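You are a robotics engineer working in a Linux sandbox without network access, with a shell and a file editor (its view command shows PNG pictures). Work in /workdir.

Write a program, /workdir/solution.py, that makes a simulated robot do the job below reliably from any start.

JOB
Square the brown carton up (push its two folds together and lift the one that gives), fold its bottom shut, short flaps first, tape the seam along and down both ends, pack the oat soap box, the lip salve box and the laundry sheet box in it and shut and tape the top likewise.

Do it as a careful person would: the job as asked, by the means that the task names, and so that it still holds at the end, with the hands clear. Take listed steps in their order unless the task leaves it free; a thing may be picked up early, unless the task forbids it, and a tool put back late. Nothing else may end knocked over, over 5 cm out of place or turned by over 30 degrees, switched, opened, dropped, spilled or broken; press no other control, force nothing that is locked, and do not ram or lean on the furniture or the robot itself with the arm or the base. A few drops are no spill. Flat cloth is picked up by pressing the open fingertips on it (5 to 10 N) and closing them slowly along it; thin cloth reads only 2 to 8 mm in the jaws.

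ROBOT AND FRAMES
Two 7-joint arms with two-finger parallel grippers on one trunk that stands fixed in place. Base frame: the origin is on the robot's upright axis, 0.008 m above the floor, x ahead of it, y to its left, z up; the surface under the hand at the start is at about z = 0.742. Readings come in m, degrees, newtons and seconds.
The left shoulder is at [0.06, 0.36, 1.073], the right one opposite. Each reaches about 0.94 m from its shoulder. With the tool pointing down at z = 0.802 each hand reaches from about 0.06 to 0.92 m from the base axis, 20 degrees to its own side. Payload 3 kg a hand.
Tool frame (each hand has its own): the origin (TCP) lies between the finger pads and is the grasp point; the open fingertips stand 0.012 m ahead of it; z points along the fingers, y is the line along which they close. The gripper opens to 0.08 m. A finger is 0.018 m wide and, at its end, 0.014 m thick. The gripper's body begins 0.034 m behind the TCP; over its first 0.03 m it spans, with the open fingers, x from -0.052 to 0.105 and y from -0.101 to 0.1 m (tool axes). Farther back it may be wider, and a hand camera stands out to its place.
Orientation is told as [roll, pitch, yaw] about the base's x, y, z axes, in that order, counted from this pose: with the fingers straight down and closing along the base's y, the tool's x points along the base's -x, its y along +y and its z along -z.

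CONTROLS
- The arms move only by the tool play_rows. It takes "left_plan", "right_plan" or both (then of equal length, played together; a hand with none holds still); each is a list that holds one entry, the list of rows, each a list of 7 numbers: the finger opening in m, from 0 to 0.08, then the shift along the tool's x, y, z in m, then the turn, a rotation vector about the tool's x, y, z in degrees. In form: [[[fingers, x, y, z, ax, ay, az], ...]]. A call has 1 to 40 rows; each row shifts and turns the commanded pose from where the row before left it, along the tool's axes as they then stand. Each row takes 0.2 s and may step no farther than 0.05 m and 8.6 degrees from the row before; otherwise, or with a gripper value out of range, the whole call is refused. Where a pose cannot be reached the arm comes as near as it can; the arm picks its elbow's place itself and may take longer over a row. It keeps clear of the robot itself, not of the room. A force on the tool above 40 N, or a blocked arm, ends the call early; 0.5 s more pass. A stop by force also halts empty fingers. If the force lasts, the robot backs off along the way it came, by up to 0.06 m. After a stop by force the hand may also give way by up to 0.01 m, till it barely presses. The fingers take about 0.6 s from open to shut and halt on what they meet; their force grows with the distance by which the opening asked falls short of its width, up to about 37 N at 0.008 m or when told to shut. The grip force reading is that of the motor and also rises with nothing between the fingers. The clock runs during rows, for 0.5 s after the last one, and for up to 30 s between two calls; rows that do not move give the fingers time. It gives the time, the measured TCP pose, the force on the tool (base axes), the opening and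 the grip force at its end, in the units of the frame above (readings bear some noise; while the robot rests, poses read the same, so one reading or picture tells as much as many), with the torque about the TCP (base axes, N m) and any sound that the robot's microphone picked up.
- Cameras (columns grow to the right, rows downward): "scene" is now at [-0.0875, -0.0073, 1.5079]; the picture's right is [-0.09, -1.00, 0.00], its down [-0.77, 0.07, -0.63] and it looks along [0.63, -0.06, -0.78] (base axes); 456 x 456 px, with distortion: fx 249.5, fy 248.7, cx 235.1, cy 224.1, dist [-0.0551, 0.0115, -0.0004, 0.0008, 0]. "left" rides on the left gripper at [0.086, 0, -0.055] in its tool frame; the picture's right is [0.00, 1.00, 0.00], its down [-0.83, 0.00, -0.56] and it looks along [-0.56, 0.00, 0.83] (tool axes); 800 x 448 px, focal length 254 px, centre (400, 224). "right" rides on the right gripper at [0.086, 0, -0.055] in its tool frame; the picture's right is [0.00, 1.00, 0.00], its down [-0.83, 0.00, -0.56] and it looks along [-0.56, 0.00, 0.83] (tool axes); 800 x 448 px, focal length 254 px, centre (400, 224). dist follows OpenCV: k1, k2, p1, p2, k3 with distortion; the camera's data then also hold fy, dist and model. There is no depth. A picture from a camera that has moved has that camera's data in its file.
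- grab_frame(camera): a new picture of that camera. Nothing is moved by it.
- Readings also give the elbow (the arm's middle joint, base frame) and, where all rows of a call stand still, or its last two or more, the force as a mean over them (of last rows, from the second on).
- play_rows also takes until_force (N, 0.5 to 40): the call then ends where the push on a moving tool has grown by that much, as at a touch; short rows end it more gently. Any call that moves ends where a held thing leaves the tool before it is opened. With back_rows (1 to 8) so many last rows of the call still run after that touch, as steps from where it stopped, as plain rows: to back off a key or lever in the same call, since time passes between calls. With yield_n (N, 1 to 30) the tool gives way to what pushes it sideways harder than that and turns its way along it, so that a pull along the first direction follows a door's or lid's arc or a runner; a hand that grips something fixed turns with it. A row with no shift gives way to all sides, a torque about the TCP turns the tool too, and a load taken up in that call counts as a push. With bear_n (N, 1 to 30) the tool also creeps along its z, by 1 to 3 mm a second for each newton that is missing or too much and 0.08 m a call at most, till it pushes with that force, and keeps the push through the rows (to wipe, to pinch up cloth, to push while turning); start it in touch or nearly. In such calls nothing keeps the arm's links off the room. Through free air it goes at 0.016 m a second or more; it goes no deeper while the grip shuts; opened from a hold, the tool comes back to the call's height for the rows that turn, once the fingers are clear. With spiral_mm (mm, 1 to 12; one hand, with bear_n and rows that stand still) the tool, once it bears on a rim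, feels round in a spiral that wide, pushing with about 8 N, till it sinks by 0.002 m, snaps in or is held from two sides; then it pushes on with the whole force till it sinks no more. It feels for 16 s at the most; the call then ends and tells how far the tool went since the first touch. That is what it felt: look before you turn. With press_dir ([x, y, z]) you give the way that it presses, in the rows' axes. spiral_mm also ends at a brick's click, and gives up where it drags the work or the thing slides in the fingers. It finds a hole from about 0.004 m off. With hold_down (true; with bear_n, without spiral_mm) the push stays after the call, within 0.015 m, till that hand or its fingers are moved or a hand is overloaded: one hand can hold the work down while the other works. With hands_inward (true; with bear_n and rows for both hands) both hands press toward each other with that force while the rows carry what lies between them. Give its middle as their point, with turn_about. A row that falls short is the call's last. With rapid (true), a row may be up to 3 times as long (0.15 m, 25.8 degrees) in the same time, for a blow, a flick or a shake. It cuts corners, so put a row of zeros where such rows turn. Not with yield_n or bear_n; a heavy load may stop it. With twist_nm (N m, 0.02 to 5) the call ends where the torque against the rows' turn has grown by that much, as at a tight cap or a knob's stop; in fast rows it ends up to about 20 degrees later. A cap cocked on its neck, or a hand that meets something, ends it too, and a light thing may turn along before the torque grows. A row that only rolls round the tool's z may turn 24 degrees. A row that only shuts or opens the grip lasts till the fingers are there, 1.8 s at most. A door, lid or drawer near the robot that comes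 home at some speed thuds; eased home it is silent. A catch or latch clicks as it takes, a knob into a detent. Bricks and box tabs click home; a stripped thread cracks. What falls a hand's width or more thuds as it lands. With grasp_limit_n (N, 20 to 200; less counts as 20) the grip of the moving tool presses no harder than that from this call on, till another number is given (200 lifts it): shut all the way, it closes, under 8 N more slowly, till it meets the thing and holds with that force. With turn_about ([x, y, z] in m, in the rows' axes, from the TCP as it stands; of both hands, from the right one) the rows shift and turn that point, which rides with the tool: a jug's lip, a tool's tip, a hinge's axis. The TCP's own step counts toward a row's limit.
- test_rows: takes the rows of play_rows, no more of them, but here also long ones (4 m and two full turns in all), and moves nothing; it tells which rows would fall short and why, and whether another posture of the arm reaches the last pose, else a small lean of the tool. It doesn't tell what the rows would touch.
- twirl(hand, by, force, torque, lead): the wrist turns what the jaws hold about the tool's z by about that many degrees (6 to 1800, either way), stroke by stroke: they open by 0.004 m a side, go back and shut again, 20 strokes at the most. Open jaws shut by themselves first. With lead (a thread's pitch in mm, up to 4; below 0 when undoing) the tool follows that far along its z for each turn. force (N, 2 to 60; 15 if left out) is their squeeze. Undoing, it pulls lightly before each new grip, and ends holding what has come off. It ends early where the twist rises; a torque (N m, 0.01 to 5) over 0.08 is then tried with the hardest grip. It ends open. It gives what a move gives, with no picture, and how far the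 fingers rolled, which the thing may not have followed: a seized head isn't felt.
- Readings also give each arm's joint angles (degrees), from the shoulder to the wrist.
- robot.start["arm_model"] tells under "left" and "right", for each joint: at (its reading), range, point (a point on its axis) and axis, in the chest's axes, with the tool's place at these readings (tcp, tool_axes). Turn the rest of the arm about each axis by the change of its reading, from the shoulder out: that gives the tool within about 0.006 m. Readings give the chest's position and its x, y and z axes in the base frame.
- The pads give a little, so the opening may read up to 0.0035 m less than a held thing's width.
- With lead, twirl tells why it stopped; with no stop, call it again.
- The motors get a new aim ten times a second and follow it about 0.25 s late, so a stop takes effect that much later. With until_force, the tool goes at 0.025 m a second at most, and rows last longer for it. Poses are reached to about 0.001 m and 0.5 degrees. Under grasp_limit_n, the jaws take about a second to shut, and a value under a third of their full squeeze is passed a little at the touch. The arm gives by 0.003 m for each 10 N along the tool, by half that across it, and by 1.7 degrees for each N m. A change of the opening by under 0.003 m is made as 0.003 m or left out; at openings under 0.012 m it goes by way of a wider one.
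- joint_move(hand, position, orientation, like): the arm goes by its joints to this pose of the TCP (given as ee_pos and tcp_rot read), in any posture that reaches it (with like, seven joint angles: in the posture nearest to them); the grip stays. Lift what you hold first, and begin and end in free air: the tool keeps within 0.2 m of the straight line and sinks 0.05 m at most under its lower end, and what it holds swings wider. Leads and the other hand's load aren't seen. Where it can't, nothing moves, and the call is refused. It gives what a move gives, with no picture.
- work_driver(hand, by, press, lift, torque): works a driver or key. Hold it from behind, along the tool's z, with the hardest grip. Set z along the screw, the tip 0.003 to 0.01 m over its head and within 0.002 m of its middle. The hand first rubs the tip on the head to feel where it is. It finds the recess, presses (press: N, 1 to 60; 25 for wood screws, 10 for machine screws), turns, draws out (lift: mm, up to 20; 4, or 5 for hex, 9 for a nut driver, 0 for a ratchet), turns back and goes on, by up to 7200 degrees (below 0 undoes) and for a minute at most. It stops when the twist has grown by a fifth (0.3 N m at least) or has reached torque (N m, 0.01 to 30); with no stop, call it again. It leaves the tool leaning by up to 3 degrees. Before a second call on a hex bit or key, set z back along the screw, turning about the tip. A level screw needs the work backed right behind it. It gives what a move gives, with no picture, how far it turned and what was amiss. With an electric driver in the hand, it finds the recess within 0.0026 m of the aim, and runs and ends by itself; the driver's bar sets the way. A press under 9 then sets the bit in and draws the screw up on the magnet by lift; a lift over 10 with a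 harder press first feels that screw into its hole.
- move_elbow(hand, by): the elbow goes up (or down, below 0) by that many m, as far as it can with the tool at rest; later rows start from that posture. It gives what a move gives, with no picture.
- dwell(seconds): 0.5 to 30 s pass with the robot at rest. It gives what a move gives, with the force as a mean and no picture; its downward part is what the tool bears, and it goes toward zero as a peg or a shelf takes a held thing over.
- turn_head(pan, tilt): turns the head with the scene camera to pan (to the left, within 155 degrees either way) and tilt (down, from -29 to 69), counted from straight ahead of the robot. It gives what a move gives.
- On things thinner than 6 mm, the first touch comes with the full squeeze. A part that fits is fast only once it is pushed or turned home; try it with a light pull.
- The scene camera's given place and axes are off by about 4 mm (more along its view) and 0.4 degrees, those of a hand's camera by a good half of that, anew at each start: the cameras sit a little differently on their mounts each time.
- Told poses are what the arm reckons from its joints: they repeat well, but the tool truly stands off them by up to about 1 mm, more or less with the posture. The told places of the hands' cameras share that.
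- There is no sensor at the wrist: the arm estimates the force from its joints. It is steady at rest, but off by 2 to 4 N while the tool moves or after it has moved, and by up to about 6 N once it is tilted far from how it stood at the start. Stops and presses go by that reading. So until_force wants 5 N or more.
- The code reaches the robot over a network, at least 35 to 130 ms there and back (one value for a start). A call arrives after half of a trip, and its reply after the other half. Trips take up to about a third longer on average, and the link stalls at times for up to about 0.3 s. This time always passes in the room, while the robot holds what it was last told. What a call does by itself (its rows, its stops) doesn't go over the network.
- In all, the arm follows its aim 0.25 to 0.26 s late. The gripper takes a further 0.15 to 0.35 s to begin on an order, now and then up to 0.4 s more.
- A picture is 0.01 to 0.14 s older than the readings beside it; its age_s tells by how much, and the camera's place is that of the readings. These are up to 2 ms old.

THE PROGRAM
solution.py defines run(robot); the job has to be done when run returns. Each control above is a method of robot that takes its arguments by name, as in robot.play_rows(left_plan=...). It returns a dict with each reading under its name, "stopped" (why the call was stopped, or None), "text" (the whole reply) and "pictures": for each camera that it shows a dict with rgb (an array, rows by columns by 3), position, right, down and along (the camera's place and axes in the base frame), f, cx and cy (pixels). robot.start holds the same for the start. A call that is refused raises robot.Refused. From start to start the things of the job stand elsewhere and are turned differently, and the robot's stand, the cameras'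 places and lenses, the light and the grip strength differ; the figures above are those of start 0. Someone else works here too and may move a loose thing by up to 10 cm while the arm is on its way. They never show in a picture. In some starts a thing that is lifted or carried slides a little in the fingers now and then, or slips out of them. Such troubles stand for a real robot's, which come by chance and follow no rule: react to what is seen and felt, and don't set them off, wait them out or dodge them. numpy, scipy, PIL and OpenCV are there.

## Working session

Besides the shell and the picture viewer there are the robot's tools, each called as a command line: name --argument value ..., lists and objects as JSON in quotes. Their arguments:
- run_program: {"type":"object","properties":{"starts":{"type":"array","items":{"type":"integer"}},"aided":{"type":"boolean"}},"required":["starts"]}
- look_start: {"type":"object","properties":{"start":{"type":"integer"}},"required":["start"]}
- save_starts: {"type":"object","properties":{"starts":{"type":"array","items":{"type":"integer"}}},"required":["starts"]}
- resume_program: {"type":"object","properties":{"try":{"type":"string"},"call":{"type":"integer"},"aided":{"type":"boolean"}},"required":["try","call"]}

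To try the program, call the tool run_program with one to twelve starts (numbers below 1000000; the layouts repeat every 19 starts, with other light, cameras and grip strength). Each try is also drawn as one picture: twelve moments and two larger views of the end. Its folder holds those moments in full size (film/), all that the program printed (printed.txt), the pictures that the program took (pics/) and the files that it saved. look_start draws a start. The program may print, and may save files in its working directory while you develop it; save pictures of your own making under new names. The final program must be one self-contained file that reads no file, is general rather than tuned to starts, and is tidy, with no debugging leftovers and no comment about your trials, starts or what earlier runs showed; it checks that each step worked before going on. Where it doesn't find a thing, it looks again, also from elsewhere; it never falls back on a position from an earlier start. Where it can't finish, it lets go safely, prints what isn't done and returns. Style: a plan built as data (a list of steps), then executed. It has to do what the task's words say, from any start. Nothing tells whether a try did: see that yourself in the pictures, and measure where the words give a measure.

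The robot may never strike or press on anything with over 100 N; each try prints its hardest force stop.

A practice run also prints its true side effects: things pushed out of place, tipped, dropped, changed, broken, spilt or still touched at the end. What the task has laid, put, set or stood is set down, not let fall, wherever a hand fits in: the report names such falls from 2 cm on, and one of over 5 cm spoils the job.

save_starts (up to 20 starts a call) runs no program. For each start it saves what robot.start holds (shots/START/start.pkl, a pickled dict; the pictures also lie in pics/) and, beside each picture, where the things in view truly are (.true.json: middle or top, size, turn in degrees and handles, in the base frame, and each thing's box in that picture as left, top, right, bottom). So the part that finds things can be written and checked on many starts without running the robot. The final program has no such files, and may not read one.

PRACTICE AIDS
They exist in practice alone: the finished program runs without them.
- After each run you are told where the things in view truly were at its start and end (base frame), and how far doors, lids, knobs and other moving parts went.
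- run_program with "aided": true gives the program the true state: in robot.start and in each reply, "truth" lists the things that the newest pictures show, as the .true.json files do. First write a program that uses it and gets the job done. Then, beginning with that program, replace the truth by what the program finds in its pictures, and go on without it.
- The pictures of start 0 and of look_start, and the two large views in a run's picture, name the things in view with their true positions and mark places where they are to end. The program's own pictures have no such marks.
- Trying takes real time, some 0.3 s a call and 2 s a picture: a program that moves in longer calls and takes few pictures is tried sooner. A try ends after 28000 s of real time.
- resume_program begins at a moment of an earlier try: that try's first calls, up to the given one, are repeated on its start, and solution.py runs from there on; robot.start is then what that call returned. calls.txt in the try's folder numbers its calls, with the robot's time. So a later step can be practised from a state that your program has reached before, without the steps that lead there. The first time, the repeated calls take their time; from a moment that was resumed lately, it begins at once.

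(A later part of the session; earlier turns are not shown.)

```bash
cd /workdir && cat src/c_things.py src/d_eyes.py
```

```text
# ---------------------------------------------------------------- the things of the job

CARD = 0.0036
HALF_LENGTH, HALF_WIDTH = 0.11, 0.0747  # the carton's inside
END = HALF_LENGTH + CARD
FLAP = 0.076
UNFOLDED, SPREAD, SHUT = (0, 0, 0, 0), (0, 0, -60, -60), (90, 90, 90, 90)
FLAT = 2.0  # the angle between the walls of the flat carton
FLAT_TOP = 2 * CARD + 2 * HALF_WIDTH * sin(FLAT)
LONG_HINGE, SHORT_HINGE = 0.051, 0.0465  # from the walls' middle
TRAY_SIZE, TRAY_FLOOR = (0.26, 0.17, 0.01), 0.004
HANDLE_WIDTH, HANDLE_HEIGHT = 0.022, 0.029
ROLLER = np.array([-0.179, -0.033, 0.0])  # the tape gun's roller, in the axes of the hand that holds it
ROLLER_RADIUS = 0.012
PAD_LEAN = 14  # fingers that lean more than this meet the card with their slippery shells, not their pads


class Colour(NamedTuple):
    """Hue, saturation and brightness, each as the four corners of a trapezoid."""
    hue: tuple
    saturation: tuple
    value: tuple = (0.05, 0.25, 1.0, 1.1)


BROWN = Colour((8, 20, 38, 50), (0.2, 0.5, 1.0, 1.1))
RED = Colour((-24, -12, 12, 19), (0.45, 0.62, 1.0, 1.1))
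YELLOW = Colour((32, 42, 58, 68), (0.35, 0.7, 1.0, 1.1))
PINK = Colour((-55, -40, 2, 16), (0.15, 0.3, 0.52, 0.66))
BLUE = Colour((190, 205, 238, 255), (0.15, 0.42, 1.0, 1.1))
DARK = Colour((-181, -180, 180, 181), (-0.1, 0.0, 1.0, 1.1), (-0.1, 0.0, 0.12, 0.45))
BOXES = {"oat soap box": ((0.088, 0.055, 0.032), YELLOW),
         "lip salve box": ((0.075, 0.050, 0.022), PINK),
         "laundry sheet box": ((0.105, 0.052, 0.030), BLUE)}


@dataclass(frozen=True)
class Thing:
    """Something on the table: the point under it and the azimuth of its `ahead` axis."""
    foot: np.ndarray
    heading: float

    @property
    def ahead(self):
        return level(self.heading)

    @property
    def right(self):
        return level(self.heading - 90)

    def point(self, right=0.0, ahead=0.0, up=0.0):
        return self.foot + right * self.right + ahead * self.ahead + up * UP

    def block(self, middle, size, twist=0):
        axes = np.array([level(self.heading + twist - 90), level(self.heading + twist), UP])
        return [self.point(*middle), *(axes * np.array(size)[:, None] / 2)]

    def near(self, other):
        return norm((self.foot - other.foot)[:2]) < 0.006 and abs(wrap(self.heading - other.heading)) < 3

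    def varied(self, change):
        """The thing moved by x, y, z and turned."""
        return replace(self, foot=self.foot + change[:3], heading=self.heading + change[3])


@dataclass(frozen=True)
class Box(Thing):
    size: tuple  # along `ahead`, along `right`, upward
    colour: Colour = None

    def shape(self):
        length, width, height = self.size
        return np.array([self.block((0, 0, height / 2), (width, length, height))])

    def paint(self):
        """The parts that have its colour: a stripe on each side of the label."""
        length, width, height = self.size
        return np.array([self.block((side * width, 0, 0.85 * height), (0.3 * width, length, 0.3 * height))
                         for side in (-0.35, 0.35)])

    def headroom(self):
        """The space that a hand passes through to take it."""
        return np.array([self.block((0, 0, 0.17), (0.21, 0.12, 0.28))])


@dataclass(frozen=True)
class Gun(Thing):
    """Lies on its side; `foot` is under the place where it is gripped, `ahead` is toward the roller."""
    colour = RED

    def shape(self):
        """Its handle and its roll of tape."""
        roll = [self.block((-0.026, 0.075, 0.029), (0.108, 0.029, 0.048), twist) for twist in range(0, 180, 30)]
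        return np.array([self.block((0, -0.051, HANDLE_HEIGHT), (0.021, 0.128, 0.026)), *roll])

    def paint(self):
        hub = [self.block((-0.026, 0.075, 0.054), (0.064, 0.027, 0.002), twist) for twist in range(0, 180, 45)]
        return np.array([self.shape()[0], *hub])

    def nose(self):
        return np.array([self.block((0.01, 0.155, 0.029), (0.03, 0.09, 0.058), -45)])


@dataclass(frozen=True)
class Carton(Thing):
    """Its long walls run along `right`. Lying, its bottom flaps point against `ahead`."""
    stance: str  # "lying" on a long wall, "inverted" or "upright"
    corner: float = 90.0  # angle between the walls
    flaps: tuple = UNFOLDED  # the upper ones, folded inward: left, right, near, far
    colour = BROWN

    @property
    def middle(self):
        """Height of the walls' middle when it stands."""
        return LONG_HINGE + (FLAP if self.stance == "inverted" else CARD / 2)

    @property
    def lid(self):
        """Height of the shut flaps' upper face."""
        return self.middle + LONG_HINGE + CARD / 2

    def middle_point(self):
        if self.stance == "lying":
            return self.point(HALF_WIDTH * cos(self.corner), 0, CARD + HALF_WIDTH * sin(self.corner))
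        return self.point(up=self.middle)

    def shape(self):
        """For each side its wall, its upper and its lower flap."""
        u, centre = self.right, self.middle_point()
        tube, across = (-self.ahead, UP) if self.stance == "lying" else (UP, self.ahead)
        short, end = u * cos(self.corner) + across * sin(self.corner), u * sin(self.corner) - across * cos(self.corner)
        sides = [(sign * HALF_LENGTH * u, sign * end, HALF_WIDTH * short, SHORT_HINGE) for sign in (-1, 1)]
        sides += [(sign * HALF_WIDTH * short, sign * across, HALF_LENGTH * u, LONG_HINGE) for sign in (-1, 1)]
        blocks = []
        for (offset, out, span, hinge), upper in zip(sides, self.flaps):
            wall = centre + offset + CARD / 2 * out
            blocks.append([wall, span, hinge * tube, CARD / 2 * out])
            for way, angle in ((tube, upper), (-tube, 90 if self.stance == "upright" else 0)):
                half = FLAP / 2 * (way * cos(angle) - out * sin(angle))
                blocks.append([wall + hinge * way + half, span, half, CARD / 2 * (out * cos(angle) + way * sin(angle))])
        return np.array(blocks)

    paint = shape

    def bulk(self):
        """One block round it all."""
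        axes = np.array([self.right, self.ahead, UP])
        corners = (CORNERS @ self.shape() - self.foot) @ axes.T
        low, high = corners.min((0, 1)), corners.max((0, 1))
        return np.array([self.block((low + high) / 2, high - low)])

    def varied(self, change):
        """Further entries of `change` are for the corner and the flaps."""
        return replace(super().varied(change), corner=self.corner + change[4], flaps=tuple(self.flaps + change[5:]))


# ---------------------------------------------------------------- poses of the hands at these things

def drag_pose(carton, depth):
    """The right hand's pads on the middle of the flat carton."""
    return tip_pose(carton.point(HALF_WIDTH, up=FLAT_TOP - depth), turn(UP, carton.heading) @ FINGERS_DOWN, 0.08, UP)


def stop_pose(carton, corner, press):
    """The left fingertips at the lying carton's left fold; as the wall rises, they climb it and lean away from it."""
    height = np.interp(corner, [40, 80], [0.0032, 0.058])
    wall = max(0.0, height - CARD - CARD * cos(corner)) * cos(corner) / sin(corner) - CARD * sin(corner)
    axes = leaning(UP, -carton.right, max(8, corner - 50))
    return Pose(carton.point(-HALF_LENGTH + wall + press, up=height) - axes @ [-0.009, 0, 0.012], axes, 0.06)


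def lift_pose(carton, corner, press):
    """The edges of the right fingertips in the crease of the right fold."""
    crease = carton.point(HALF_LENGTH, up=CARD) + turn(-carton.ahead, corner) @ (
        (2 * HALF_WIDTH - press) * carton.right - 0.001 * UP)
    axes = leaning(UP, -carton.right, -12)
    return Pose(crease - axes @ [0.009, 0, 0.012], axes, 0.05)


def fold_poses(carton, corner, press):
    return {"left": stop_pose(carton, corner, press), "right": lift_pose(carton, corner, press)}


def cradle_pose(carton, corner, press):
    """The right hand astride the raised fold: one finger beside it, the other bearing on the top by `press`."""
    lean, opening = 20, 0.055
    overlap = opening * sin(lean) - CARD - CARD * cos(corner)
    fold = carton.point(HALF_LENGTH + 2 * HALF_WIDTH * cos(corner) + CARD * sin(corner), 0,
                        2 * CARD + 2 * HALF_WIDTH * sin(corner))
    tip = fold - overlap * min(sin(lean) / cos(lean), cos(corner) / sin(corner)) * carton.right - (opening * sin(lean) + press) * UP
    axes = turn(carton.ahead, lean) @ turn(UP, carton.heading) @ FINGERS_DOWN
    return Pose(tip + axes @ [0, opening / 2, -0.012], axes, opening)


def stand_up_path(carton, spot):
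    """Left hand pinching the lying carton's upper bottom flap, then tipping it up onto `spot`."""
    u, v = carton.right, carton.ahead
    half_wall = HALF_WIDTH * (u * cos(carton.corner) + UP * sin(carton.corner))
    middle = carton.point(up=CARD) + half_wall
    grip = half_wall + CARD / 2 * UP - (LONG_HINGE + 0.058) * v - 0.04 * u
    slant = np.interp(carton.heading, [-20, 15], [0, 18])
    axes = tool_axes(v * cos(slant) + u * sin(slant), -u)
    path = [Pose(middle + grip, axes, 0.0)]
    for tip in sweep(0, 90, 10):
        spin = turn(UP, (spot.heading - carton.heading) * (tip / 90) ** 2) @ turn(-u, tip)
        place = middle + (spot.foot - middle) * [1, 1, 0] * sin(tip)
        rise = (middle - carton.foot)[2] * (cos(tip) - 1) + (LONG_HINGE + FLAP) * sin(tip) + 0.045
        path.append(Pose(place + rise * UP + spin @ grip, spin @ axes, 0.0))
    return path + [path[-1].moved(-0.044 * UP)]


def short_flap_poses(carton, angles, gap=0.0):
    """Each hand's inner finger on the outside of its short flap, the two folded by these angles."""
    leans = np.interp(angles[0], [110, 140], [28, 12]), np.interp(angles[1], [30, 90], [-10, 0])
    poses = {}
    for hand, out, angle, lean in zip(HANDS, (-carton.right, carton.right), angles, leans):
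        axes = tool_axes(-UP * cos(lean) - out * sin(lean), np.cross(out, UP))
        inward = UP * sin(lean) - out * cos(lean)
        along, normal = UP * cos(angle) - out * sin(angle), out * cos(angle) + UP * sin(angle)
        tip = (carton.point(up=carton.middle + SHORT_HINGE) + HALF_LENGTH * out
               + np.interp(angle, [0, 60], [0.062, 0.04]) * along
               + (CARD / 2 + gap + 0.007 * abs(inward @ normal)) * normal)
        poses[hand] = Pose(tip - 0.047 * inward - 0.012 * axes[:, 2], axes, 0.08)
    return poses


def long_flap_poses(carton, angle, radius, face=1):
    """Both hands' fingertips on the outer (face 1) or inner (face -1) side of the long flaps."""
    poses = {}
    lean = np.interp(angle, [-60, 0], [35, 28]) if face > 0 else 18
    for hand, out in (("left", carton.ahead), ("right", -carton.ahead)):
        along, normal = UP * cos(angle) - out * sin(angle), face * (out * cos(angle) + UP * sin(angle))
        hinge = carton.point(up=carton.middle + LONG_HINGE) + (HALF_WIDTH + CARD / 2) * out
        poses[hand] = tip_pose(hinge + radius * along + CARD / 2 * normal, leaning(UP, out, lean), 0.07, normal)
    return poses


def slide_poses(carton, press):
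    """Fingertips on both long walls, to slide and turn the carton on the table."""
    return {hand: tip_pose(carton.point(up=carton.middle) + (HALF_WIDTH + CARD - press) * out,
                           leaning(UP, out, 38), 0.08, out)
            for hand, out in (("left", carton.ahead), ("right", -carton.ahead))}


def roll_poses(carton, height, press, roll):
    """Pads pressing on the long walls: the right hand rolls the carton, the left one is its pivot."""
    v = carton.ahead
    reach = HALF_WIDTH + CARD - press
    rolled = leaning(-v, turn(v, roll) @ -UP, -PAD_LEAN * cos(roll))
    return {"left": tip_pose(carton.point(0, reach, height - 0.007), leaning(v, UP, PAD_LEAN), 0.0, v),
            "right": tip_pose(carton.point(0, -reach, height), rolled, 0.08, -v)}


def straddle_pose(carton, depth):
    """Left hand with a finger on each long flap, near the end where the tape comes last."""
    return tip_pose(carton.point(-0.07, up=carton.lid - depth), leaning(UP, carton.right, -25), 0.07, UP)


def steady_pose(carton, depth, lean):
    """Left hand on the far flap's outer part, out of the gun's way."""
    return tip_pose(carton.point(0, 0.058, carton.lid - depth), leaning(UP, carton.ahead, lean), 0.08, UP)


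def gun_grip_pose(gun):
    return Pose(gun.point(up=HANDLE_HEIGHT), turn(UP, gun.heading) @ FINGERS_DOWN, 0.0)


def roller_pose(carton, along, height, pitch):
    """Right hand with the gun's roller in the seam's plane, `height` over the lid, the handle raised by `pitch`."""
    axes = tool_axes(carton.ahead, UP * sin(pitch) - carton.right * cos(pitch))
    return Pose(carton.point(along, up=carton.lid + height) - axes @ ROLLER, axes, 0.0)


def box_pose(box, side, opening=0.0):
    """A hand at the box's top, tilted so that its camera, to `side` along the box, clears the carton's rim."""
    return Pose(box.point(0, side * 0.004, box.size[2] - 0.002), leaning(UP, side * box.ahead, -18), opening)


def view_pose(target, side, distance, height):
    """Puts a hand's camera `distance` to this side of the target, which it then sees clear of its fingers."""
    eye = np.append((target + distance * level(side))[:2], height)
    lean = np.degrees(np.arctan2(distance, height - target[2])) - 20
    axes = leaning(UP, level(side), lean)
    return Pose(eye - axes @ [0.086, 0, -0.055], axes, 0.08)


def together(poses):
    """Turns a list of poses for both hands into a path for each."""
    return {hand: [pair[hand] for pair in poses] for hand in HANDS}


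# ---------------------------------------------------------------- seeing

GRAIN = 0.0013  # the models are no truer than this, however near the camera comes


class Pads(NamedTuple):
    """The dark pads of a hand's fingertips."""
    hand: Pose
    colour = DARK

    def shape(self):
        place, axes, opening = self.hand
        parts = ((0.0045, 0.001, (0.009, 0.004, 0.007)), (-0.0003, 0.0015, (0.0058, 0.001, 0.0065)))
        return np.array([[place + axes @ [0.0008, sign * (opening / 2 + out), ahead], *(axes * half).T]
                         for sign in (-1, 1) for out, ahead, half in parts])

    paint = shape

    def varied(self, change):
        return Pads(self.hand.moved(change))


def silhouette(outlines, size, band):
    """Masks of the area that these sets of pixels span, and of a band round it."""
    inside = np.zeros(size, np.uint8)
    for corners in (outlines * 16).astype(np.int32):
        cv2.fillConvexPoly(inside, cv2.convexHull(corners), 1, shift=4)
    return inside, cv2.dilate(inside, np.ones((2 * band + 1,) * 2, np.uint8)) - inside


class View:
    """A picture with its camera's data; what the hands hide is left out."""

    def __init__(self, picture, hands):
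        self.place = np.array(picture["position"])
        self.axes = np.array([picture["right"], picture["down"], picture["along"]])
        self.focal = np.array([picture["f"], picture.get("fy", picture["f"])])
        self.centre = np.array([picture["cx"], picture["cy"]]) - 0.5
        self.lens = picture.get("dist", np.zeros(5))
        rgb = cv2.GaussianBlur(picture["rgb"].astype(np.float32), (0, 0), 0.8)
        self.hsv = cv2.cvtColor(rgb / 255, cv2.COLOR_RGB2HSV)
        red, green, blue = np.log(rgb + 15).transpose(2, 0, 1)
        self.tones = np.dstack([(red + green + blue) / 3, 2.5 * (red - green), 2.5 * (green - blue)])
        self.clear = np.ones(rgb.shape[:2], np.uint8)
        for corners in CORNERS @ hands:
            if self.depth(corners).min() > 0.02:
                cv2.fillConvexPoly(self.clear, cv2.convexHull(self.project(corners).astype(np.int32)), 0)
        self.clear = cv2.erode(self.clear, np.ones((21, 21), np.uint8), borderValue=0)
        self.matches = {}

    def depth(self, points):
        return (points - self.place) @ self.axes[2]

    def project(self, points):
        local = (points - self.place) @ self.axes.T
        flat = np.clip(local[..., :2] / np.maximum(local[..., 2:], 0.01), -6, 6)
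        radius = np.minimum((flat ** 2).sum(-1, keepdims=True), 3)
        return self.centre + self.focal * flat * (1 + radius * (self.lens[0] + radius * self.lens[1]))

    @staticmethod
    def sample(image, pixels):
        """Values of an image at a two-dimensional array of pixels."""
        return cv2.remap(image, pixels.astype(np.float32), None, cv2.INTER_LINEAR)

    def shows(self, points):
        return (self.depth(points) > 0.03) & (self.sample(self.clear, self.project(points)) > 0)

    def match(self, colour):
        """How well each pixel has this colour, from 0 to 1."""
        if colour not in self.matches:
            hue, saturation, value = self.hsv.transpose(2, 0, 1)
            self.matches[colour] = (np.interp(wrap(hue, np.mean(colour.hue)), colour.hue, [0, 1, 1, 0])
                                    * np.interp(saturation, colour.saturation, [0, 1, 1, 0])
                                    * np.interp(value, colour.value, [0, 1, 1, 0])).astype(np.float32)
        return self.matches[colour]

    def tally(self, shape, colour):
        """Of the shape's silhouette and of a band round it: how much has the colour, how much is in view."""
        pixels = self.project(CORNERS @ shape) / 2
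        low, high = pixels.min((0, 1)), pixels.max((0, 1))
        band = int(np.clip(0.06 * norm(high - low), 2, 10))
        left, top = np.maximum(low.astype(int) - band, 0)
        right, bottom = np.maximum(high.astype(int) + band + 2, 0)
        window = np.s_[2 * top:2 * bottom:2, 2 * left:2 * right:2]
        clear, match = self.clear[window], self.match(colour)[window]
        if not clear.size or self.depth(shape[:, 0]).max() < 0.03:
            return np.zeros((2, 2))
        masks = [mask & clear > 0 for mask in silhouette(pixels - (left, top), clear.shape, band)]
        return np.array([(match[mask].sum(), mask.sum()) for mask in masks])

    def edges(self, shape):
        """The points of the blocks' outlines that are in view: index, weights, pixel, and a step across the edge."""
        spacing = min(0.012, norm(shape[:, 1:]).max() / 6)
        index, weights, axis = edge_points(shape, spacing)
        points, along = points_of(shape, index, weights), shape[index, axis]
        facing = np.sign(np.einsum("nkd,nd->nk", shape[index, 1:], self.place - points) * weights[:, 1:])
        facing[np.arange(len(axis)), axis - 1] = 0
        keep = (facing.sum(1) == 0) & (norm(along) > spacing / 3)
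        index, weights, points, along = index[keep], weights[keep], points[keep], unit(along[keep])
        (ends, half), (eye, _) = within(shape, points), within(shape, self.place[None])
        limits = np.array([(sign * (half + 0.001) - eye) / (ends - eye + 1e-12) for sign in (-1, 1)])
        enter, leave = limits.min(0).max(-1), limits.max(0).min(-1)
        hidden = (enter < np.minimum(leave, 1)) & (leave > 0) & (np.arange(len(shape))[:, None] != index)
        pixels = self.project(points)
        normals = unit(self.project(points + 0.001 * along) - pixels)[:, ::-1] * [1, -1]
        normals *= np.maximum(1, GRAIN * self.focal[0] / np.maximum(self.depth(points), 0.03))[:, None]
        keep = ~hidden.any(0) & self.shows(points[None])[0]
        return index[keep], weights[keep], pixels[keep], normals[keep]

    def steps(self, pixels, normals, reach):
        """Strength of the picture's edges at whole steps along each normal, out to `reach` either way."""
        if not len(pixels):
            return np.zeros((0, 2 * reach + 1))
        line = pixels[:, None] + np.arange(-reach - 1, reach + 2)[:, None] * normals[:, None]
        aside = normals[:, None, ::-1] * [1, -1]
        tones = sum(self.sample(self.tones, line + offset * aside) for offset in (-2, 0, 2)) / 3
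        return norm(tones[:, 2:] - tones[:, :-2])


def contrast(views, thing):
    """How much more of its colour lies within the thing's silhouette than round it."""
    paint = thing.paint()
    (inside, area), (around, band) = sum(view.tally(paint, thing.colour) for view in views)
    return inside / (area + 5) - around / (band + 1)


def climb(views, thing, steps):
    """Shifts the thing by ever smaller steps to where its silhouette fits best."""
    best = contrast(views, thing)
    for scale in (1, 0.4, 0.15):
        moves = [sign * scale * move for move in np.diag(steps) if move.any() for sign in (-1, 1)]
        for _ in range(8):
            before = best
            for move in moves:
                other = thing.varied(move)
                score = contrast(views, other)
                if score > best:
                    thing, best = other, score
            if best < before + 0.002:
                break
    return thing


def edge_support(views, thing):
    """For each point of the outline that is in view, how clearly the pictures show an edge there."""
    shape = thing.shape()
    steps = np.vstack([view.steps(*view.edges(shape)[2:], 4) for view in views])
    peak = steps[:, 3:6].max(1)
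    return np.clip(peak / 0.15, 0, 1) * (peak / (steps.max(1) + 1e-6)) ** 2


def refine(views, thing, spread, reaches=(7, 5, 3, 3)):
    """Fits the outline to the pictures' edges; `spread` tells how unsure each figure of the thing is."""
    freedoms = np.array([move for move in np.diag(spread) if move.any()])
    first, change = thing, np.zeros(len(freedoms))
    for reach in reaches:
        shape, nudged = thing.shape(), [thing.varied(0.01 * move).shape() for move in freedoms]
        offsets = np.arange(-reach, reach + 1)
        slopes, misses, trusts = [], [], []
        for view in views:
            index, weights, pixels, normals = view.edges(shape)
            steps = view.steps(pixels, normals, reach + 1)
            crests = (steps[:, 1:-1] >= steps[:, :-2]) & (steps[:, 1:-1] > steps[:, 2:])
            best = np.argmax(steps[:, 1:-1] * crests * np.exp(-(offsets / reach) ** 2), 1)
            rows = np.arange(len(best))
            before, peak, after = (steps[rows, best + k] for k in range(3))
            misses.append(offsets[best] + np.clip((after - before) / (4 * peak - 2 * (after + before) + 1e-6), -1, 1))
            trusts.append(np.clip(peak / 0.3, 0, 1) ** 2 * crests[rows, best])
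            slopes.append([100 * ((view.project(points_of(other, index, weights)) - pixels) * normals).sum(1)
                           / norm(normals) ** 2 for other in nudged])
        slope, trust = np.hstack(slopes), np.hstack(trusts)
        miss = np.hstack(misses) + change @ slope
        for _ in range(5):
            weighted = slope * trust / (1 + (3 * (miss - change @ slope) / reach) ** 2)
            change = np.linalg.solve(weighted @ slope.T + 4 * np.eye(len(change)), weighted @ miss)
        thing = first.varied(change @ freedoms)
    return thing


def quality(views, thing):
    """Above 1 where the pictures bear the thing out."""
    support = edge_support(views, thing)
    return min(contrast(views, thing) / 0.28, support.sum() / (len(support) + 2) / 0.66)


def best_fit(views, fits):
    """The fit that accounts for most of what the pictures show."""
    return max(filter(None, fits), default=None,
               key=lambda thing: contrast(views, thing) * (edge_support(views, thing) - 0.55).sum())


def search(views, guesses, fit):
    """Fits the likeliest guesses; gives the best fit, or None where even that is poor."""
    likeliest = sorted(guesses, key=lambda guess: -contrast(views, guess))[:4]
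    return best_fit(views, [thing for thing in map(fit, likeliest) if thing and quality(views, thing) > 1])


def scatter(views, thing, patch, reach, turns):
    """Guesses within reach: where, on a map of the thing's colour, its `patch` fits at one of these turns."""
    cell, corners = 0.004, CORNERS @ patch - thing.foot
    ticks = np.arange(-reach, reach, cell)
    feet = thing.foot + np.stack(np.meshgrid(ticks, ticks, [0]), -1)[:, :, 0]
    grid = feet + corners[..., 2].mean() * UP
    seen = [view.shows(grid) for view in views]
    colours = sum(view.sample(view.match(thing.colour), view.project(grid)) * shown for view, shown in zip(views, seen))
    colours = (colours / np.maximum(sum(seen), 1)).astype(np.float32)
    half, fits = int(norm(corners).max() / cell) + 5, []
    for angle in turns:
        inside, around = silhouette((corners @ turn(UP, angle).T)[..., :2] / cell + half, (2 * half + 1,) * 2, 3)
        fits.append(cv2.filter2D(colours, -1, inside / inside.sum() - around / around.sum()))
    fit, angles = np.max(fits, 0), np.array(turns)[np.argmax(fits, 0)]
    peaks = (fit == ndimage.maximum_filter(fit, 5)) & (fit > 0.05)
    return [replace(thing, foot=feet[peaks][i], heading=thing.heading + angles[peaks][i])
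            for i in np.argsort(-fit[peaks])[:12]]


def find_carton(views, carton, reach, height=0.0):
    """Looks within `reach` of the given carton; `height` tells how unsure the table's height is."""
    corner = 2 if carton.stance != "lying" else 15 * (carton.corner > FLAT)
    in_view = (2, 3) if max(carton.flaps[2:]) > 20 else (2, 3, 0, 1)  # folded, the long flaps hide the short ones
    loose = [i for i in in_view if carton.flaps[i] not in (0, 90)]

    def fit(guess):
        guess = climb(views, guess, [0.015, 0.015, 0, 6, 7 * (corner > 5), 0, 0, 0, 0])
        guess = refine(views, guess, [0.01, 0.01, height, 4, corner, 0, 0, 0, 0])
        for i in loose + loose[:-1]:
            tries = [guess.varied(np.eye(9)[5 + i] * (angle - guess.flaps[i]))
                     for angle in (sweep(-25, 99, 2) if i < 2 else sweep(-91, 89, 2))]
            guess = max(tries, key=lambda other: (edge_support(views, other) - 0.55).sum()
                        - 0.15 * min(20, abs(other.flaps[i] - carton.flaps[i])))
        return refine(views, guess, [0.005, 0.005, height, 2, corner, *(4 * (i in loose) for i in range(4))], (4, 3))

    return search(views, [carton], fit) or search(views, scatter(views, carton, carton.bulk(), reach, range(-84, 90, 12)), fit)


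def still_there(views, carton):
    seen = refine(views, carton, [0.004, 0.004, 0, 1.5, 2 * (carton.corner > FLAT), *(3 * (flap not in (0, 90)) for flap in carton.flaps)])
    return seen.near(carton) and quality(views, seen) > 1.05


def find_gun(views, gun, reach):
    def fit(guess):
        gun = refine(views, climb(views, guess, [0.008, 0.008, 0, 5]), [0.01, 0.01, 0, 4])
        handle_and_roll = gun.shape()[None, :2, 0]
        return gun if any(view.shows(handle_and_roll).all() for view in views) and contrast(views, gun) > 0.6 else None

    return search(views, [gun], fit) or search(views, scatter(views, gun, gun.paint(), reach, range(-180, 180, 8)), fit)


def find_box(views, box, reach):
    def fit(guess):
        return refine(views, climb(views, guess, [0.006, 0.006, 0, 8]), [0.01, 0.01, 0, 5], (4, 3, 3))

    return search(views, [box, *scatter(views, box, box.paint(), reach, range(-90, 90, 10))], fit)


def taped_share(views, carton):
    """On how much of the seam, to both sides of it, the colour is richer than the card's."""
    points = np.array([[carton.point(along, across, carton.lid) for along in np.linspace(-0.104, 0.104, 12)]
                       for across in (-0.05, 0.05, -0.008, 0.008)])
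    rich = np.array([view.sample(view.tones, view.project(points))[..., 2] * view.shows(points).all(0) for view in views])
    return ((rich[:, 2:] - rich[:, :2]).max(0) > 0.45).all(0).mean()


def find_table_edge(views, carton):
    """The near edge of the table under the flat carton, with `ahead` pointing onto the table."""
    middle = carton.point(HALF_WIDTH)
    beside = np.array([[middle + 0.2 * side * carton.right + ahead * carton.ahead
                        for side in (-1, 1) for ahead in np.linspace(-0.15, 0.15, 30)]])
    likeness = []
    for view in views:
        pixels = view.project(beside)
        tones = view.sample(view.tones, pixels)[view.sample(view.clear, pixels) > 0]
        likeness.append(np.exp(-(norm(view.tones - np.median(tones, 0)) / 0.5) ** 2) if len(tones) else 0 * view.clear)
    offsets, edges = np.arange(-0.45, -0.05, 0.004), []
    for heading in range(-30, 31):
        grid = middle + offsets[:, None, None] * level(heading) + np.linspace(-0.4, 0.4, 41)[:, None] * level(heading + 90)
        rise, count = 0, 20
        for view, like in zip(views, likeness):
            like, clear = (view.sample(image, view.project(grid)) for image in (like, view.clear))
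            both = clear[4:] & clear[:-4]
            rise, count = rise + ((like[4:] - like[:-4]) * both).sum(1), count + both.sum(1)
        best = np.argmax(rise / count)
        edges.append(((rise / count)[best], Thing(middle + offsets[best + 2] * level(heading), heading)))
    strength, edge = max(edges, key=lambda found: found[0])
    return edge if strength > 0.15 else None


class Eyes:
    """Takes pictures, and learns from the fingertips in them how each hand's camera sits on its mount."""

    def __init__(self, arms):
        self.arms = arms
        self.offsets = {hand: [] for hand in HANDS}

    def views(self, *cameras):
        hands = np.vstack([hand_shape(self.arms.pose(hand)) for hand in HANDS])
        views = []
        for camera in cameras:
            picture = self.arms.robot.grab_frame(camera=camera)["pictures"][camera]
            views.append(View(picture, hands))
            if camera in HANDS:
                views[-1].place -= self.offset(camera, picture)
        return views

    def offset(self, hand, picture):
        pose, offsets = self.arms.pose(hand), self.offsets[hand]
        if pose.opening > 0.075 and len(offsets) < 5:
            views = [View(picture, np.zeros((0, 4, 3)))]
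            pads = refine(views, climb(views, Pads(pose), [0.003] * 3), [0.003] * 3)
            if edge_support(views, pads).mean() > 0.86:
                offsets.append((pads.hand.place - pose.place) @ pose.axes)
        return pose.axes @ np.median(offsets, 0) if offsets else 0.0
```

```bash
cd /workdir && cat src/e_plan.py
```

```text
# ---------------------------------------------------------------- choosing places and ways

ENOUGH = 15  # a margin, in degrees at the joints, beyond which more is no better; room is scaled to match
SECOND_BEST = 10  # the margin given to a place that will do for now, but calls for another slide later
WORK_DEPTH = 0.4  # the work keeps to this strip along the table's near edge
SWEET_SPOT = np.array([0.61, -0.13, 0.75])  # where the two arms work together most easily


def choose(options, margins, favour=0):
    """The first option whose least margin is enough, else the best one; `favour` is granted to the very first."""
    queue = [(-ENOUGH, rank, iter(margins(option)), option) for rank, option in enumerate(options)]
    while True:
        bound, rank, rest, option = heappop(queue)
        margin = next(rest, None)
        if margin is None:
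            return option
        heappush(queue, (max(bound, -margin - favour * (rank == 0)), rank, rest, option))


class Room:
    """Tells the margins of moves: to the things on the table, to its edge and to the ends of the arms' reach."""

    def __init__(self, models, edge, tray, gun, boxes):
        self.models, self.edge, self.boxes = models, edge, boxes
        shoulders = [[shoulder, *np.diag([0.13, 0.13, 0.3])] for shoulder in SHOULDER.values()]
        self.things = np.vstack([shoulders, gun.nose(), *(thing.shape() for thing in (tray, gun, *boxes))])
        self.points = points_of(self.things, *edge_points(self.things, 0.015)[:2])

    def gap(self, shape):
        corners = CORNERS @ shape
        inside = WORK_DEPTH - (corners - self.edge.foot) @ (self.edge.ahead - 0.45 * UP)
        return min(inside.min(), outside(shape, self.points), outside(self.things, corners))

    def footing(self, carton, overhang=0.02, needed=0.01):
        bulk = carton.bulk()
        behind = ((CORNERS @ bulk - self.edge.foot) @ self.edge.ahead).min()
        return ENOUGH * min(self.gap(bulk), behind + overhang) / needed

    def margins(self, moves):
        """A move is a path for one hand, or for both in step."""
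        for move in moves:
            yield ENOUGH * min(self.gap(hand_shape(pose)) for path in move.values() for pose in path) / 0.006
        for move in moves:
            postures = {}
            for hand, path in move.items():
                postures[hand], margin = self.models[hand].follow(path)
                yield margin
            if len(move) == 2:
                yield ENOUGH * arm_gap(self.models, postures) / 0.03


def squaring(room, carton):
    cradled = [{"left": stop_pose(carton, corner, 0), "right": cradle_pose(carton, corner, 0)} for corner in (22, 60, 88)]
    return room.margins([together([fold_poses(carton, corner, press) for corner, press in ((2, -0.012), (20, 0), (70, 0))]),
                         together(cradled), {"right": [cradle_pose(carton, 133, 0)]}])


def standing(room, carton, spot, stages=None):
    path = stand_up_path(carton, spot)
    return room.margins([{"left": [path[0].backed(0.05), *path[1::3], path[-1]][:stages]}])


def folding_short(room, carton):
    above = {hand: pose.moved(0.1 * UP) for hand, pose in short_flap_poses(carton, (0, 0), 0.02).items()}
    return room.margins([together([above, *(short_flap_poses(carton, (angle, angle)) for angle in (0, 90, 147))])])


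def folding_long(room, carton):
    first = min(carton.flaps[2:]) - 25
    return room.margins([together([long_flap_poses(carton, first, 0.1), long_flap_poses(carton, 95, 0.045)])])


def taping(room, carton):
    stroke = [(END + 0.03, -0.05, 80), (END, 0.012, 80), (0.06, 0.01, 80), (-0.02, 0.01, 66), (-END, 0.01, 45),
              (-END - 0.015, -0.03, 23)]
    poses = [roller_pose(carton, *station) for station in stroke]
    steady = [steady_pose(carton, 0, lean) for lean in (28, 28, PAD_LEAN, PAD_LEAN)]
    return room.margins([{"right": poses[:3], "left": [straddle_pose(carton, 0)]}, {"right": poses[2:], "left": steady}])


def rolling(room, carton):
    rolls = [roll_poses(carton, 0.18, 0, roll) for roll in sweep(0, 180, 45)]
    return room.margins([together([roll_poses(carton, 0.102, -0.02, 0), *rolls,
                                   roll_poses(carton, 0.078, 0, 180), roll_poses(carton, 0.078, -0.02, 180)])])


def packing_hand(box, carton):
    """The hand that has less far to reach, and how far that is."""
    reach, hand = min((max(norm(from_shoulder(hand, thing.foot)) for thing in (box, carton)), hand) for hand in HANDS)
    return hand, reach


def easiest_grip(model, box, skews=(0,)):
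    """The best of the ways to hold a box, and its margin. Fingers that close askew turn the box into line."""
    def margins(pose):
        return [model.margin([pose, pose.moved(0.2 * UP)])]

    pose = choose([box_pose(replace(box, heading=box.heading + skew), side)
                   for skew in skews for side in sorted((-1, 1), key=lambda side: side * box.ahead[0])], margins)
    return pose, margins(pose)[0]


def packing(room, carton):
    """For the first of the boxes that are left; it is a lesser matter if the flaps hang over the others."""
    spread, (box, *later) = replace(carton, flaps=SPREAD), room.boxes
    hand, reach = packing_hand(box, carton)

    def headroom(box):
        bulk, space = spread.bulk(), box.headroom()
        return ENOUGH * min(outside(bulk, CORNERS @ space), outside(space, CORNERS @ bulk)) / 0.01

    yield ENOUGH * (0.82 - reach) / 0.03
    yield min([headroom(box), *(max(headroom(other), SECOND_BEST) for other in later)])
    yield from room.margins([together([long_flap_poses(carton, angle, 0.056, -1) for angle in (10, -105)])])
    yield from folding_long(room, spread)
    yield easiest_grip(room.models[hand], replace(box, foot=carton.foot, heading=carton.heading))[1]


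def slide_way(carton, before, heading, after, step):
    """Straight, turning and straight again: both at once would let the carton drift between the hands."""
    pivot = carton.point(ahead=before)
    turning = [replace(carton, foot=pivot, heading=angle) for angle in sweep(carton.heading, heading, step)]
    return [carton, *turning, replace(turning[-1], foot=turning[-1].point(ahead=after))]


def plan_drag(room, carton):
    """The flat carton's way to where it leaves both hands room within their reach; none where it lies well."""
    def margins(way):
        if way:
            yield room.footing(way[0], 0.06, 0.004)
            yield room.footing(way[1], 0.06)
            yield from room.margins([{"right": [drag_pose(place, 0) for place in (carton, *way)]}])
        squared = replace((carton, *way)[-1], corner=90)
        yield room.footing(squared.varied(np.append(-0.04 * squared.right, np.zeros(6))), 0.06)
        yield from squaring(room, squared)
        yield from standing(room, squared, squared, 3)

    def placed(right, ahead, angle):
        heading = carton.heading + angle
        return replace(carton, heading=heading, foot=carton.point(HALF_WIDTH + right, ahead) + HALF_WIDTH * level(heading + 90))

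    steps = np.arange(-0.15, 0.16, 0.025)
    changes = sorted(product(steps, steps, range(-24, 25, 12)), key=lambda change: norm(np.multiply(change, [1, 1, 0.006])))
    ways = [(placed(0, ahead, angle / 2), placed(right, ahead, angle)) for right, ahead, angle in changes[1:]]
    return choose([(), *ways], margins, favour=4)


def plan_spot(room, carton):
    """Where to stand the squared carton up."""
    def margins(spot):
        yield room.footing(spot, needed=0.02)
        yield from standing(room, carton, spot)
        yield from folding_long(room, spot)
        yield from (max(margin, SECOND_BEST) for margin in folding_short(room, spot))

    sideways = (SWEET_SPOT - room.edge.foot) @ room.edge.right + np.arange(-0.18, 0.19, 0.03)
    spots = [Carton(room.edge.point(right, ahead), heading, "inverted")
             for heading, ahead, right in product((70, 60, 80, 50, 90), np.arange(0.14, 0.23, 0.02), sideways)]
    return choose(sorted(spots, key=lambda spot: norm((spot.foot - SWEET_SPOT)[:2])), margins)


def plan_slide(room, carton, chore):
    """The shortest slide to a place that suits the chore; none where its present place does."""
    def margins(slide):
        if not slide:
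            yield room.footing(replace(carton, flaps=UNFOLDED), needed=0.005)
            yield from chore(room, carton)
            return
        way = slide_way(replace(carton, flaps=UNFOLDED), *slide, 25)
        yield room.footing(way[-1])
        for place in way[1:-1]:
            yield room.footing(place, needed=0.005)
        yield from chore(room, way[-1])
        yield from room.margins([together([slide_poses(place, -0.02) for place in way])])

    steps = np.arange(-0.16, 0.17, 0.04)
    slides = sorted(product(steps, range(40, 135, 10), steps),
                    key=lambda slide: abs(slide[0]) + abs(slide[2]) + 0.002 * abs(slide[1] - carton.heading))
    return choose([(), *slides], margins, favour=ENOUGH - SECOND_BEST)
```

```bash
cd /workdir && sed -n 1,280p src/f_steps.py
```

```text
# ---------------------------------------------------------------- the steps

VIEW_SIDE = {"left": 120, "right": 280}
TAB = 0.051  # so far below the lid the roller presses the tape onto the end walls


class Job:
    """What is known of the work, and the steps that do it."""

    def __init__(self, robot):
        self.arms = Arms(robot)
        self.eyes = Eyes(self.arms)
        self.table = SWEET_SPOT[2]
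        self.carton = self.gun = self.gun_home = self.tray = self.edge = None
        self.forms = []  # what else the carton may look like after the move under way
        self.boxes = {}
        self.views = {}
        self.pile = CARD
        self.lifted = None  # the box that was taken last
        self.carrying = ()
        self.put_back = None  # how to be rid of what is being carried

    # -- getting about and looking

    def room(self):
        return Room(self.arms.model, self.edge, self.tray, self.gun, list(self.boxes.values()))

    def rest_pose(self, hand):
        return Pose(np.array([0.44, 0.27 if hand == "left" else -0.5, self.table + 0.36]), FINGERS_DOWN, 0.08)

    def travel(self, goals):
        tall = self.carton is None or any(form.stance == "inverted" for form in (self.carton, *self.forms))
        self.arms.travel(goals, self.table + (0.33 if tall else 0.27))

    def rest(self, *hands):
        self.travel({hand: self.rest_pose(hand) for hand in hands or HANDS})

    def viewpoint(self, hand, target, swing, rise):
        height = self.table + 0.39 + 0.7 * (target[2] - self.table) + rise
        poses = [view_pose(target, VIEW_SIDE[hand] + swing - back, distance, height)
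                 for distance in np.arange(0.23, 0.5, 0.05) for back in ((0, -20) if hand == "left" else (0, 20, 40))]
        return choose(poses, lambda pose: [self.arms.model[hand].margin([pose])])

    def look(self, name, find, target, hands=HANDS):
        """Lifts the hands to look at `target`, from one side after another, till `find` succeeds."""
        for swing, rise in ((0, 0), (-35, 0.05), (30, -0.03)):
            self.travel({hand: self.viewpoint(hand, target, swing, rise) for hand in hands})
            views = self.eyes.views(*hands)
            self.views.update(zip(hands, views))
            if found := find(views):
                return found
        raise Trouble(f"the {name} is not to be seen")

    def look_at_carton(self, hands=HANDS, **expected):
        self.carton = replace(self.carton, **expected)
        guesses = [self.carton, *self.forms]
        self.carton = self.look("carton", lambda views: best_fit(views, [find_carton(views, guess, 0.25) for guess in guesses]),
                                guesses[-1].middle_point(), hands)
        self.forms = []
        return self.carton

    def approach_carton(self, poses):
        """Goes to the poses before a touch, and makes sure that nobody has moved the carton meanwhile."""
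        carton, goals = self.carton, {hand: poses.get(hand, self.rest_pose(hand)) for hand in HANDS}
        self.travel(goals)
        if not still_there(self.eyes.views(*HANDS), carton):
            if not self.look_at_carton().near(carton):
                raise Trouble("the carton has been moved")
            self.travel(goals)

    def hover(self, name, hand, thing, find, grip_pose):
        """Brings a hand over a thing, and follows that till it is seen where it was expected."""
        for _ in range(5):
            self.travel({hand: grip_pose(thing).moved(0.1 * UP).opened(0.08)})
            seen = find(self.eyes.views(hand), thing, 0.16)
            if seen and seen.near(thing):
                return seen
            thing = seen or self.look(name, lambda views: find(views, thing, 0.45), thing.foot, (hand,))
        raise Trouble(f"the {name} does not stay in its place")

    def holds_something(self):
        return self.carrying == HANDS or any(self.arms.opening(hand) > 0.0008 for hand in self.carrying)

    def set_down(self):
        if self.arms.shift({hand: -0.3 * UP for hand in self.carrying}, step=0.004, until_force=8):
            self.carrying = ()

    def let_go(self):
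        """Sets down what is being carried, and takes both hands out of the way."""
        arms = self.arms

        def release():
            arms.move({hand: arms.pose(hand).opened(min(0.08, arms.opening(hand) + 0.015)) for hand in HANDS})
            arms.move({hand: arms.aim[hand].backed(0.03) for hand in HANDS}, step=0.01)

        for _ in range(2):
            with suppress(Trouble, arms.robot.Refused):
                if self.holds_something():
                    self.put_back()
        if self.holds_something():
            raise Trouble("what is in the hand could not be set down")
        self.carrying = ()
        for move in (release, partial(self.rest, "right"), partial(self.rest, "left"), self.rest):
            with suppress(Trouble, arms.robot.Refused):
                move()

    def recover(self):
        self.let_go()
        if self.tray:
            self.look_at_carton()
            self.rest()

    # -- finding the things

    def seek(self, name, find, target, hands=HANDS):
        """Tries the last pictures first."""
        return find([self.views[hand] for hand in hands]) or self.look(name, find, target, hands)

    def find_work(self):
        self.rest()
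        self.views = dict(zip(HANDS, self.eyes.views(*HANDS)))
        flat = Carton(SWEET_SPOT, 0.0, "lying", FLAT)
        carton = self.carton = self.seek("carton", lambda views: find_carton(views, flat, 0.45, 0.02), SWEET_SPOT)
        self.table = carton.foot[2]

    def find_neighbours(self):
        carton = self.carton
        self.edge = self.seek("table's edge", lambda views: find_table_edge(views, carton), carton.point(ahead=-0.15))
        gun = Gun(carton.point(0.42), carton.heading)
        self.gun = self.seek("tape gun", lambda views: find_gun(views, gun, 0.5), gun.foot, ("right",))
        for name, make in BOXES.items():
            box = Box(carton.foot + [0, 0.33, TRAY_FLOOR], 0.0, *make)
            self.boxes[name] = self.seek(name, lambda views: find_box(views, box, 0.35), box.foot, ("left",))
        feet = np.array([box.foot for box in self.boxes.values()])
        self.tray = Box(feet.mean(0) - TRAY_FLOOR * UP, azimuth(feet[-1] - feet[0]), TRAY_SIZE)

    def feel_table(self):
        """Takes the table's height from a touch on the flat carton."""
        arms, carton = self.arms, self.carton
        self.approach_carton({"right": drag_pose(carton, -0.1)})
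        arms.move({"right": drag_pose(carton, -0.018)}, step=0.02)
        for _ in range(3):
            touched = arms.move({"right": drag_pose(carton, 0.012)}, step=0.0015, until_force=8)
            height = arms.pose("right").place[2] - 0.012 - FLAT_TOP
            if touched and abs(height - self.table) < 0.008:
                self.table, self.carton = height, replace(carton, foot=np.append(carton.foot[:2], height))
                return
        raise Trouble("the table is not felt where it was seen")

    # -- opening the carton

    def make_room(self):
        arms = self.arms
        for _ in range(3):
            way = plan_drag(self.room(), self.carton)
            if not way:
                break
            if norm(arms.aim["right"].place - drag_pose(self.carton, 0).place) > 0.02:
                self.approach_carton({"right": drag_pose(self.carton, -0.03)})
            arms.move({"right": drag_pose(self.carton, 0.005)}, step=0.003)
            arms.move({"right": [drag_pose(place, 0.005) for place in way]}, step=0.008, angle=3)
            if self.look_at_carton(foot=way[-1].foot, heading=way[-1].heading).near(way[-1]):
                break

    def touch_table(self, hand):
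        """Lowers the fingertips onto the table; tells how much higher than reckoned this arm finds it."""
        arms, start = self.arms, self.arms.aim[hand]
        if not arms.shift({hand: -0.02 * UP}, step=0.0015, until_force=6):
            raise Trouble("the table is not felt where it was seen")
        lowest = (CORNERS @ hand_shape(arms.pose(hand)))[..., 2].min()
        arms.move({hand: start})
        return (lowest - self.table) * UP

    def open_up(self):
        """Pushes the two folds together and lifts the right one; the carton springs half way back."""
        arms = self.arms
        if self.carton.corner < 10:
            self.make_room()
            self.look_at_carton()
        carton = self.carton
        if carton.corner > 15:
            return
        beside = fold_poses(carton, carton.corner, -0.01)
        self.approach_carton({hand: beside[hand].moved(0.07 * UP) for hand in HANDS})
        arms.move({hand: beside[hand].moved(0.005 * UP) for hand in HANDS}, step=0.01)
        errors = {hand: self.touch_table(hand) for hand in HANDS}

        def path(corners, presses):
            return together([{hand: pose.moved(errors[hand]) for hand, pose in fold_poses(carton, corner, np.interp(corner, *presses)).items()}
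                             for corner in corners])

        self.forms = [replace(carton, corner=25)]
        arms.move(path([carton.corner], ([0], [-0.01])), step=0.002)
        arms.move(path(sweep(carton.corner, 70, 2), ([6, 20, 35], [0.01, 0.005, 0.003])), step=0.004)
        arms.wait(3)
        arms.move({"right": path(sweep(67, 16, 3), ([16, 36], [-0.012, 0]))["right"]})
        if self.look_at_carton().corner < 15:
            raise Trouble("the fold has slipped off the fingers")

    def square_up(self):
        """Held well past square, the creases give, so that it springs back no farther than square."""
        arms, carton = self.arms, self.carton

        def cradle(corner):
            return cradle_pose(carton, corner, np.interp(corner, [68, 82, 105, 130], [-0.003, 0.008, 0.008, 0.001]))

        first = min(carton.corner, 75)
        beside = {"left": stop_pose(carton, first, -0.012), "right": cradle_pose(carton, first, -0.005).moved(0.015 * carton.right)}
        self.approach_carton({hand: beside[hand].moved(0.06 * UP) for hand in HANDS})
        self.forms = [replace(carton, corner=corner) for corner in (45, 65, 88)]
        arms.move(beside, step=0.008)
        arms.move(together([{"left": stop_pose(carton, corner, 0.001), "right": cradle(corner)} for corner in sweep(first, 88, 2)]), step=0.006)
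        left = arms.aim["left"]
        arms.move({"left": [left.moved(0.02 * UP - 0.03 * carton.right), left.moved(0.2 * UP - 0.15 * carton.right)]}, step=0.02)
        arms.move({"right": [cradle(corner) for corner in sweep(90, 134, 2)]})
        arms.wait(10)
        arms.move({"right": [cradle_pose(carton, corner, np.interp(corner, [90, 120], [-0.004, 0])) for corner in sweep(131, 80, 3)]})
        if abs(self.look_at_carton().corner - 90) > 12:
            raise Trouble("the carton does not stay square")

    def stand_up(self):
        arms, carton = self.arms, self.carton
        if carton.stance == "inverted":
            return
        spot = plan_spot(self.room(), carton)
        grip, *path = stand_up_path(carton, spot)
        self.approach_carton({"left": grip.backed(0.05).opened(0.05)})
        arms.move({"left": grip.opened(0.05)}, step=0.015)
        arms.grip("left", 0.0)
        if not arms.holds("left", CARD):
            raise Trouble("the flap is not between the fingers")
        self.carrying, self.put_back, self.forms = ("left",), self.set_down, [spot]
        arms.move({"left": path}, step=0.015)
        self.carrying = ()
        arms.grip("left", 0.04)
        if self.look_at_carton().stance != "inverted":
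            raise Trouble("the carton has fallen back")

    def place_for(self, chore):
        """Slides the carton between the hands to where there is room and reach for what comes next."""
        arms = self.arms
        for _ in range(3):
            carton = self.carton
            slide = plan_slide(self.room(), carton, chore)
            if not slide:
                break
            if min(carton.flaps[2:]) < -20:
                self.raise_long_flaps()
                continue
            way = slide_way(carton, *slide, 4)
            self.approach_carton(slide_poses(carton, -0.022))
            arms.move(together([slide_poses(place, 0.001) for place in way]), step=0.006)
            arms.move(slide_poses(way[-1], -0.022), step=0.006)
            if self.look_at_carton(foot=way[-1].foot, heading=way[-1].heading).near(way[-1]):
                break

    def turn_over(self):
        """Either way up its outline is much the same: the tape tells which way up it stands."""
        arms, carton = self.arms, replace(self.carton, stance="inverted", flaps=SHUT)

        def bottom_up():
            return taped_share(self.views.values(), replace(self.carton, stance="inverted")) > 0.6

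        if bottom_up():
            self.carton, first, last = carton, carton.lid - 0.078, 0.078
            self.approach_carton(roll_poses(carton, first, -0.02, 0))
            arms.move(roll_poses(carton, first, 0.007, 0), step=0.004)
            self.carrying, self.put_back = HANDS, self.set_down
            arms.move(together([roll_poses(carton, 0.18, 0.007, roll) for roll in sweep(0, 180, 6)]), step=0.01)
            arms.move(roll_poses(carton, last + 0.012, 0.007, 180), step=0.01)
            arms.move(roll_poses(carton, last, 0.007, 180), step=0.004)
            self.carrying = ()
            arms.move(roll_poses(carton, last, -0.02, 180), step=0.004)
        self.look_at_carton(stance="upright", flaps=UNFOLDED)
        if bottom_up():
            raise Trouble("the carton has not turned with the hand")

    # -- the flaps

    def fold_short_flaps(self):
```

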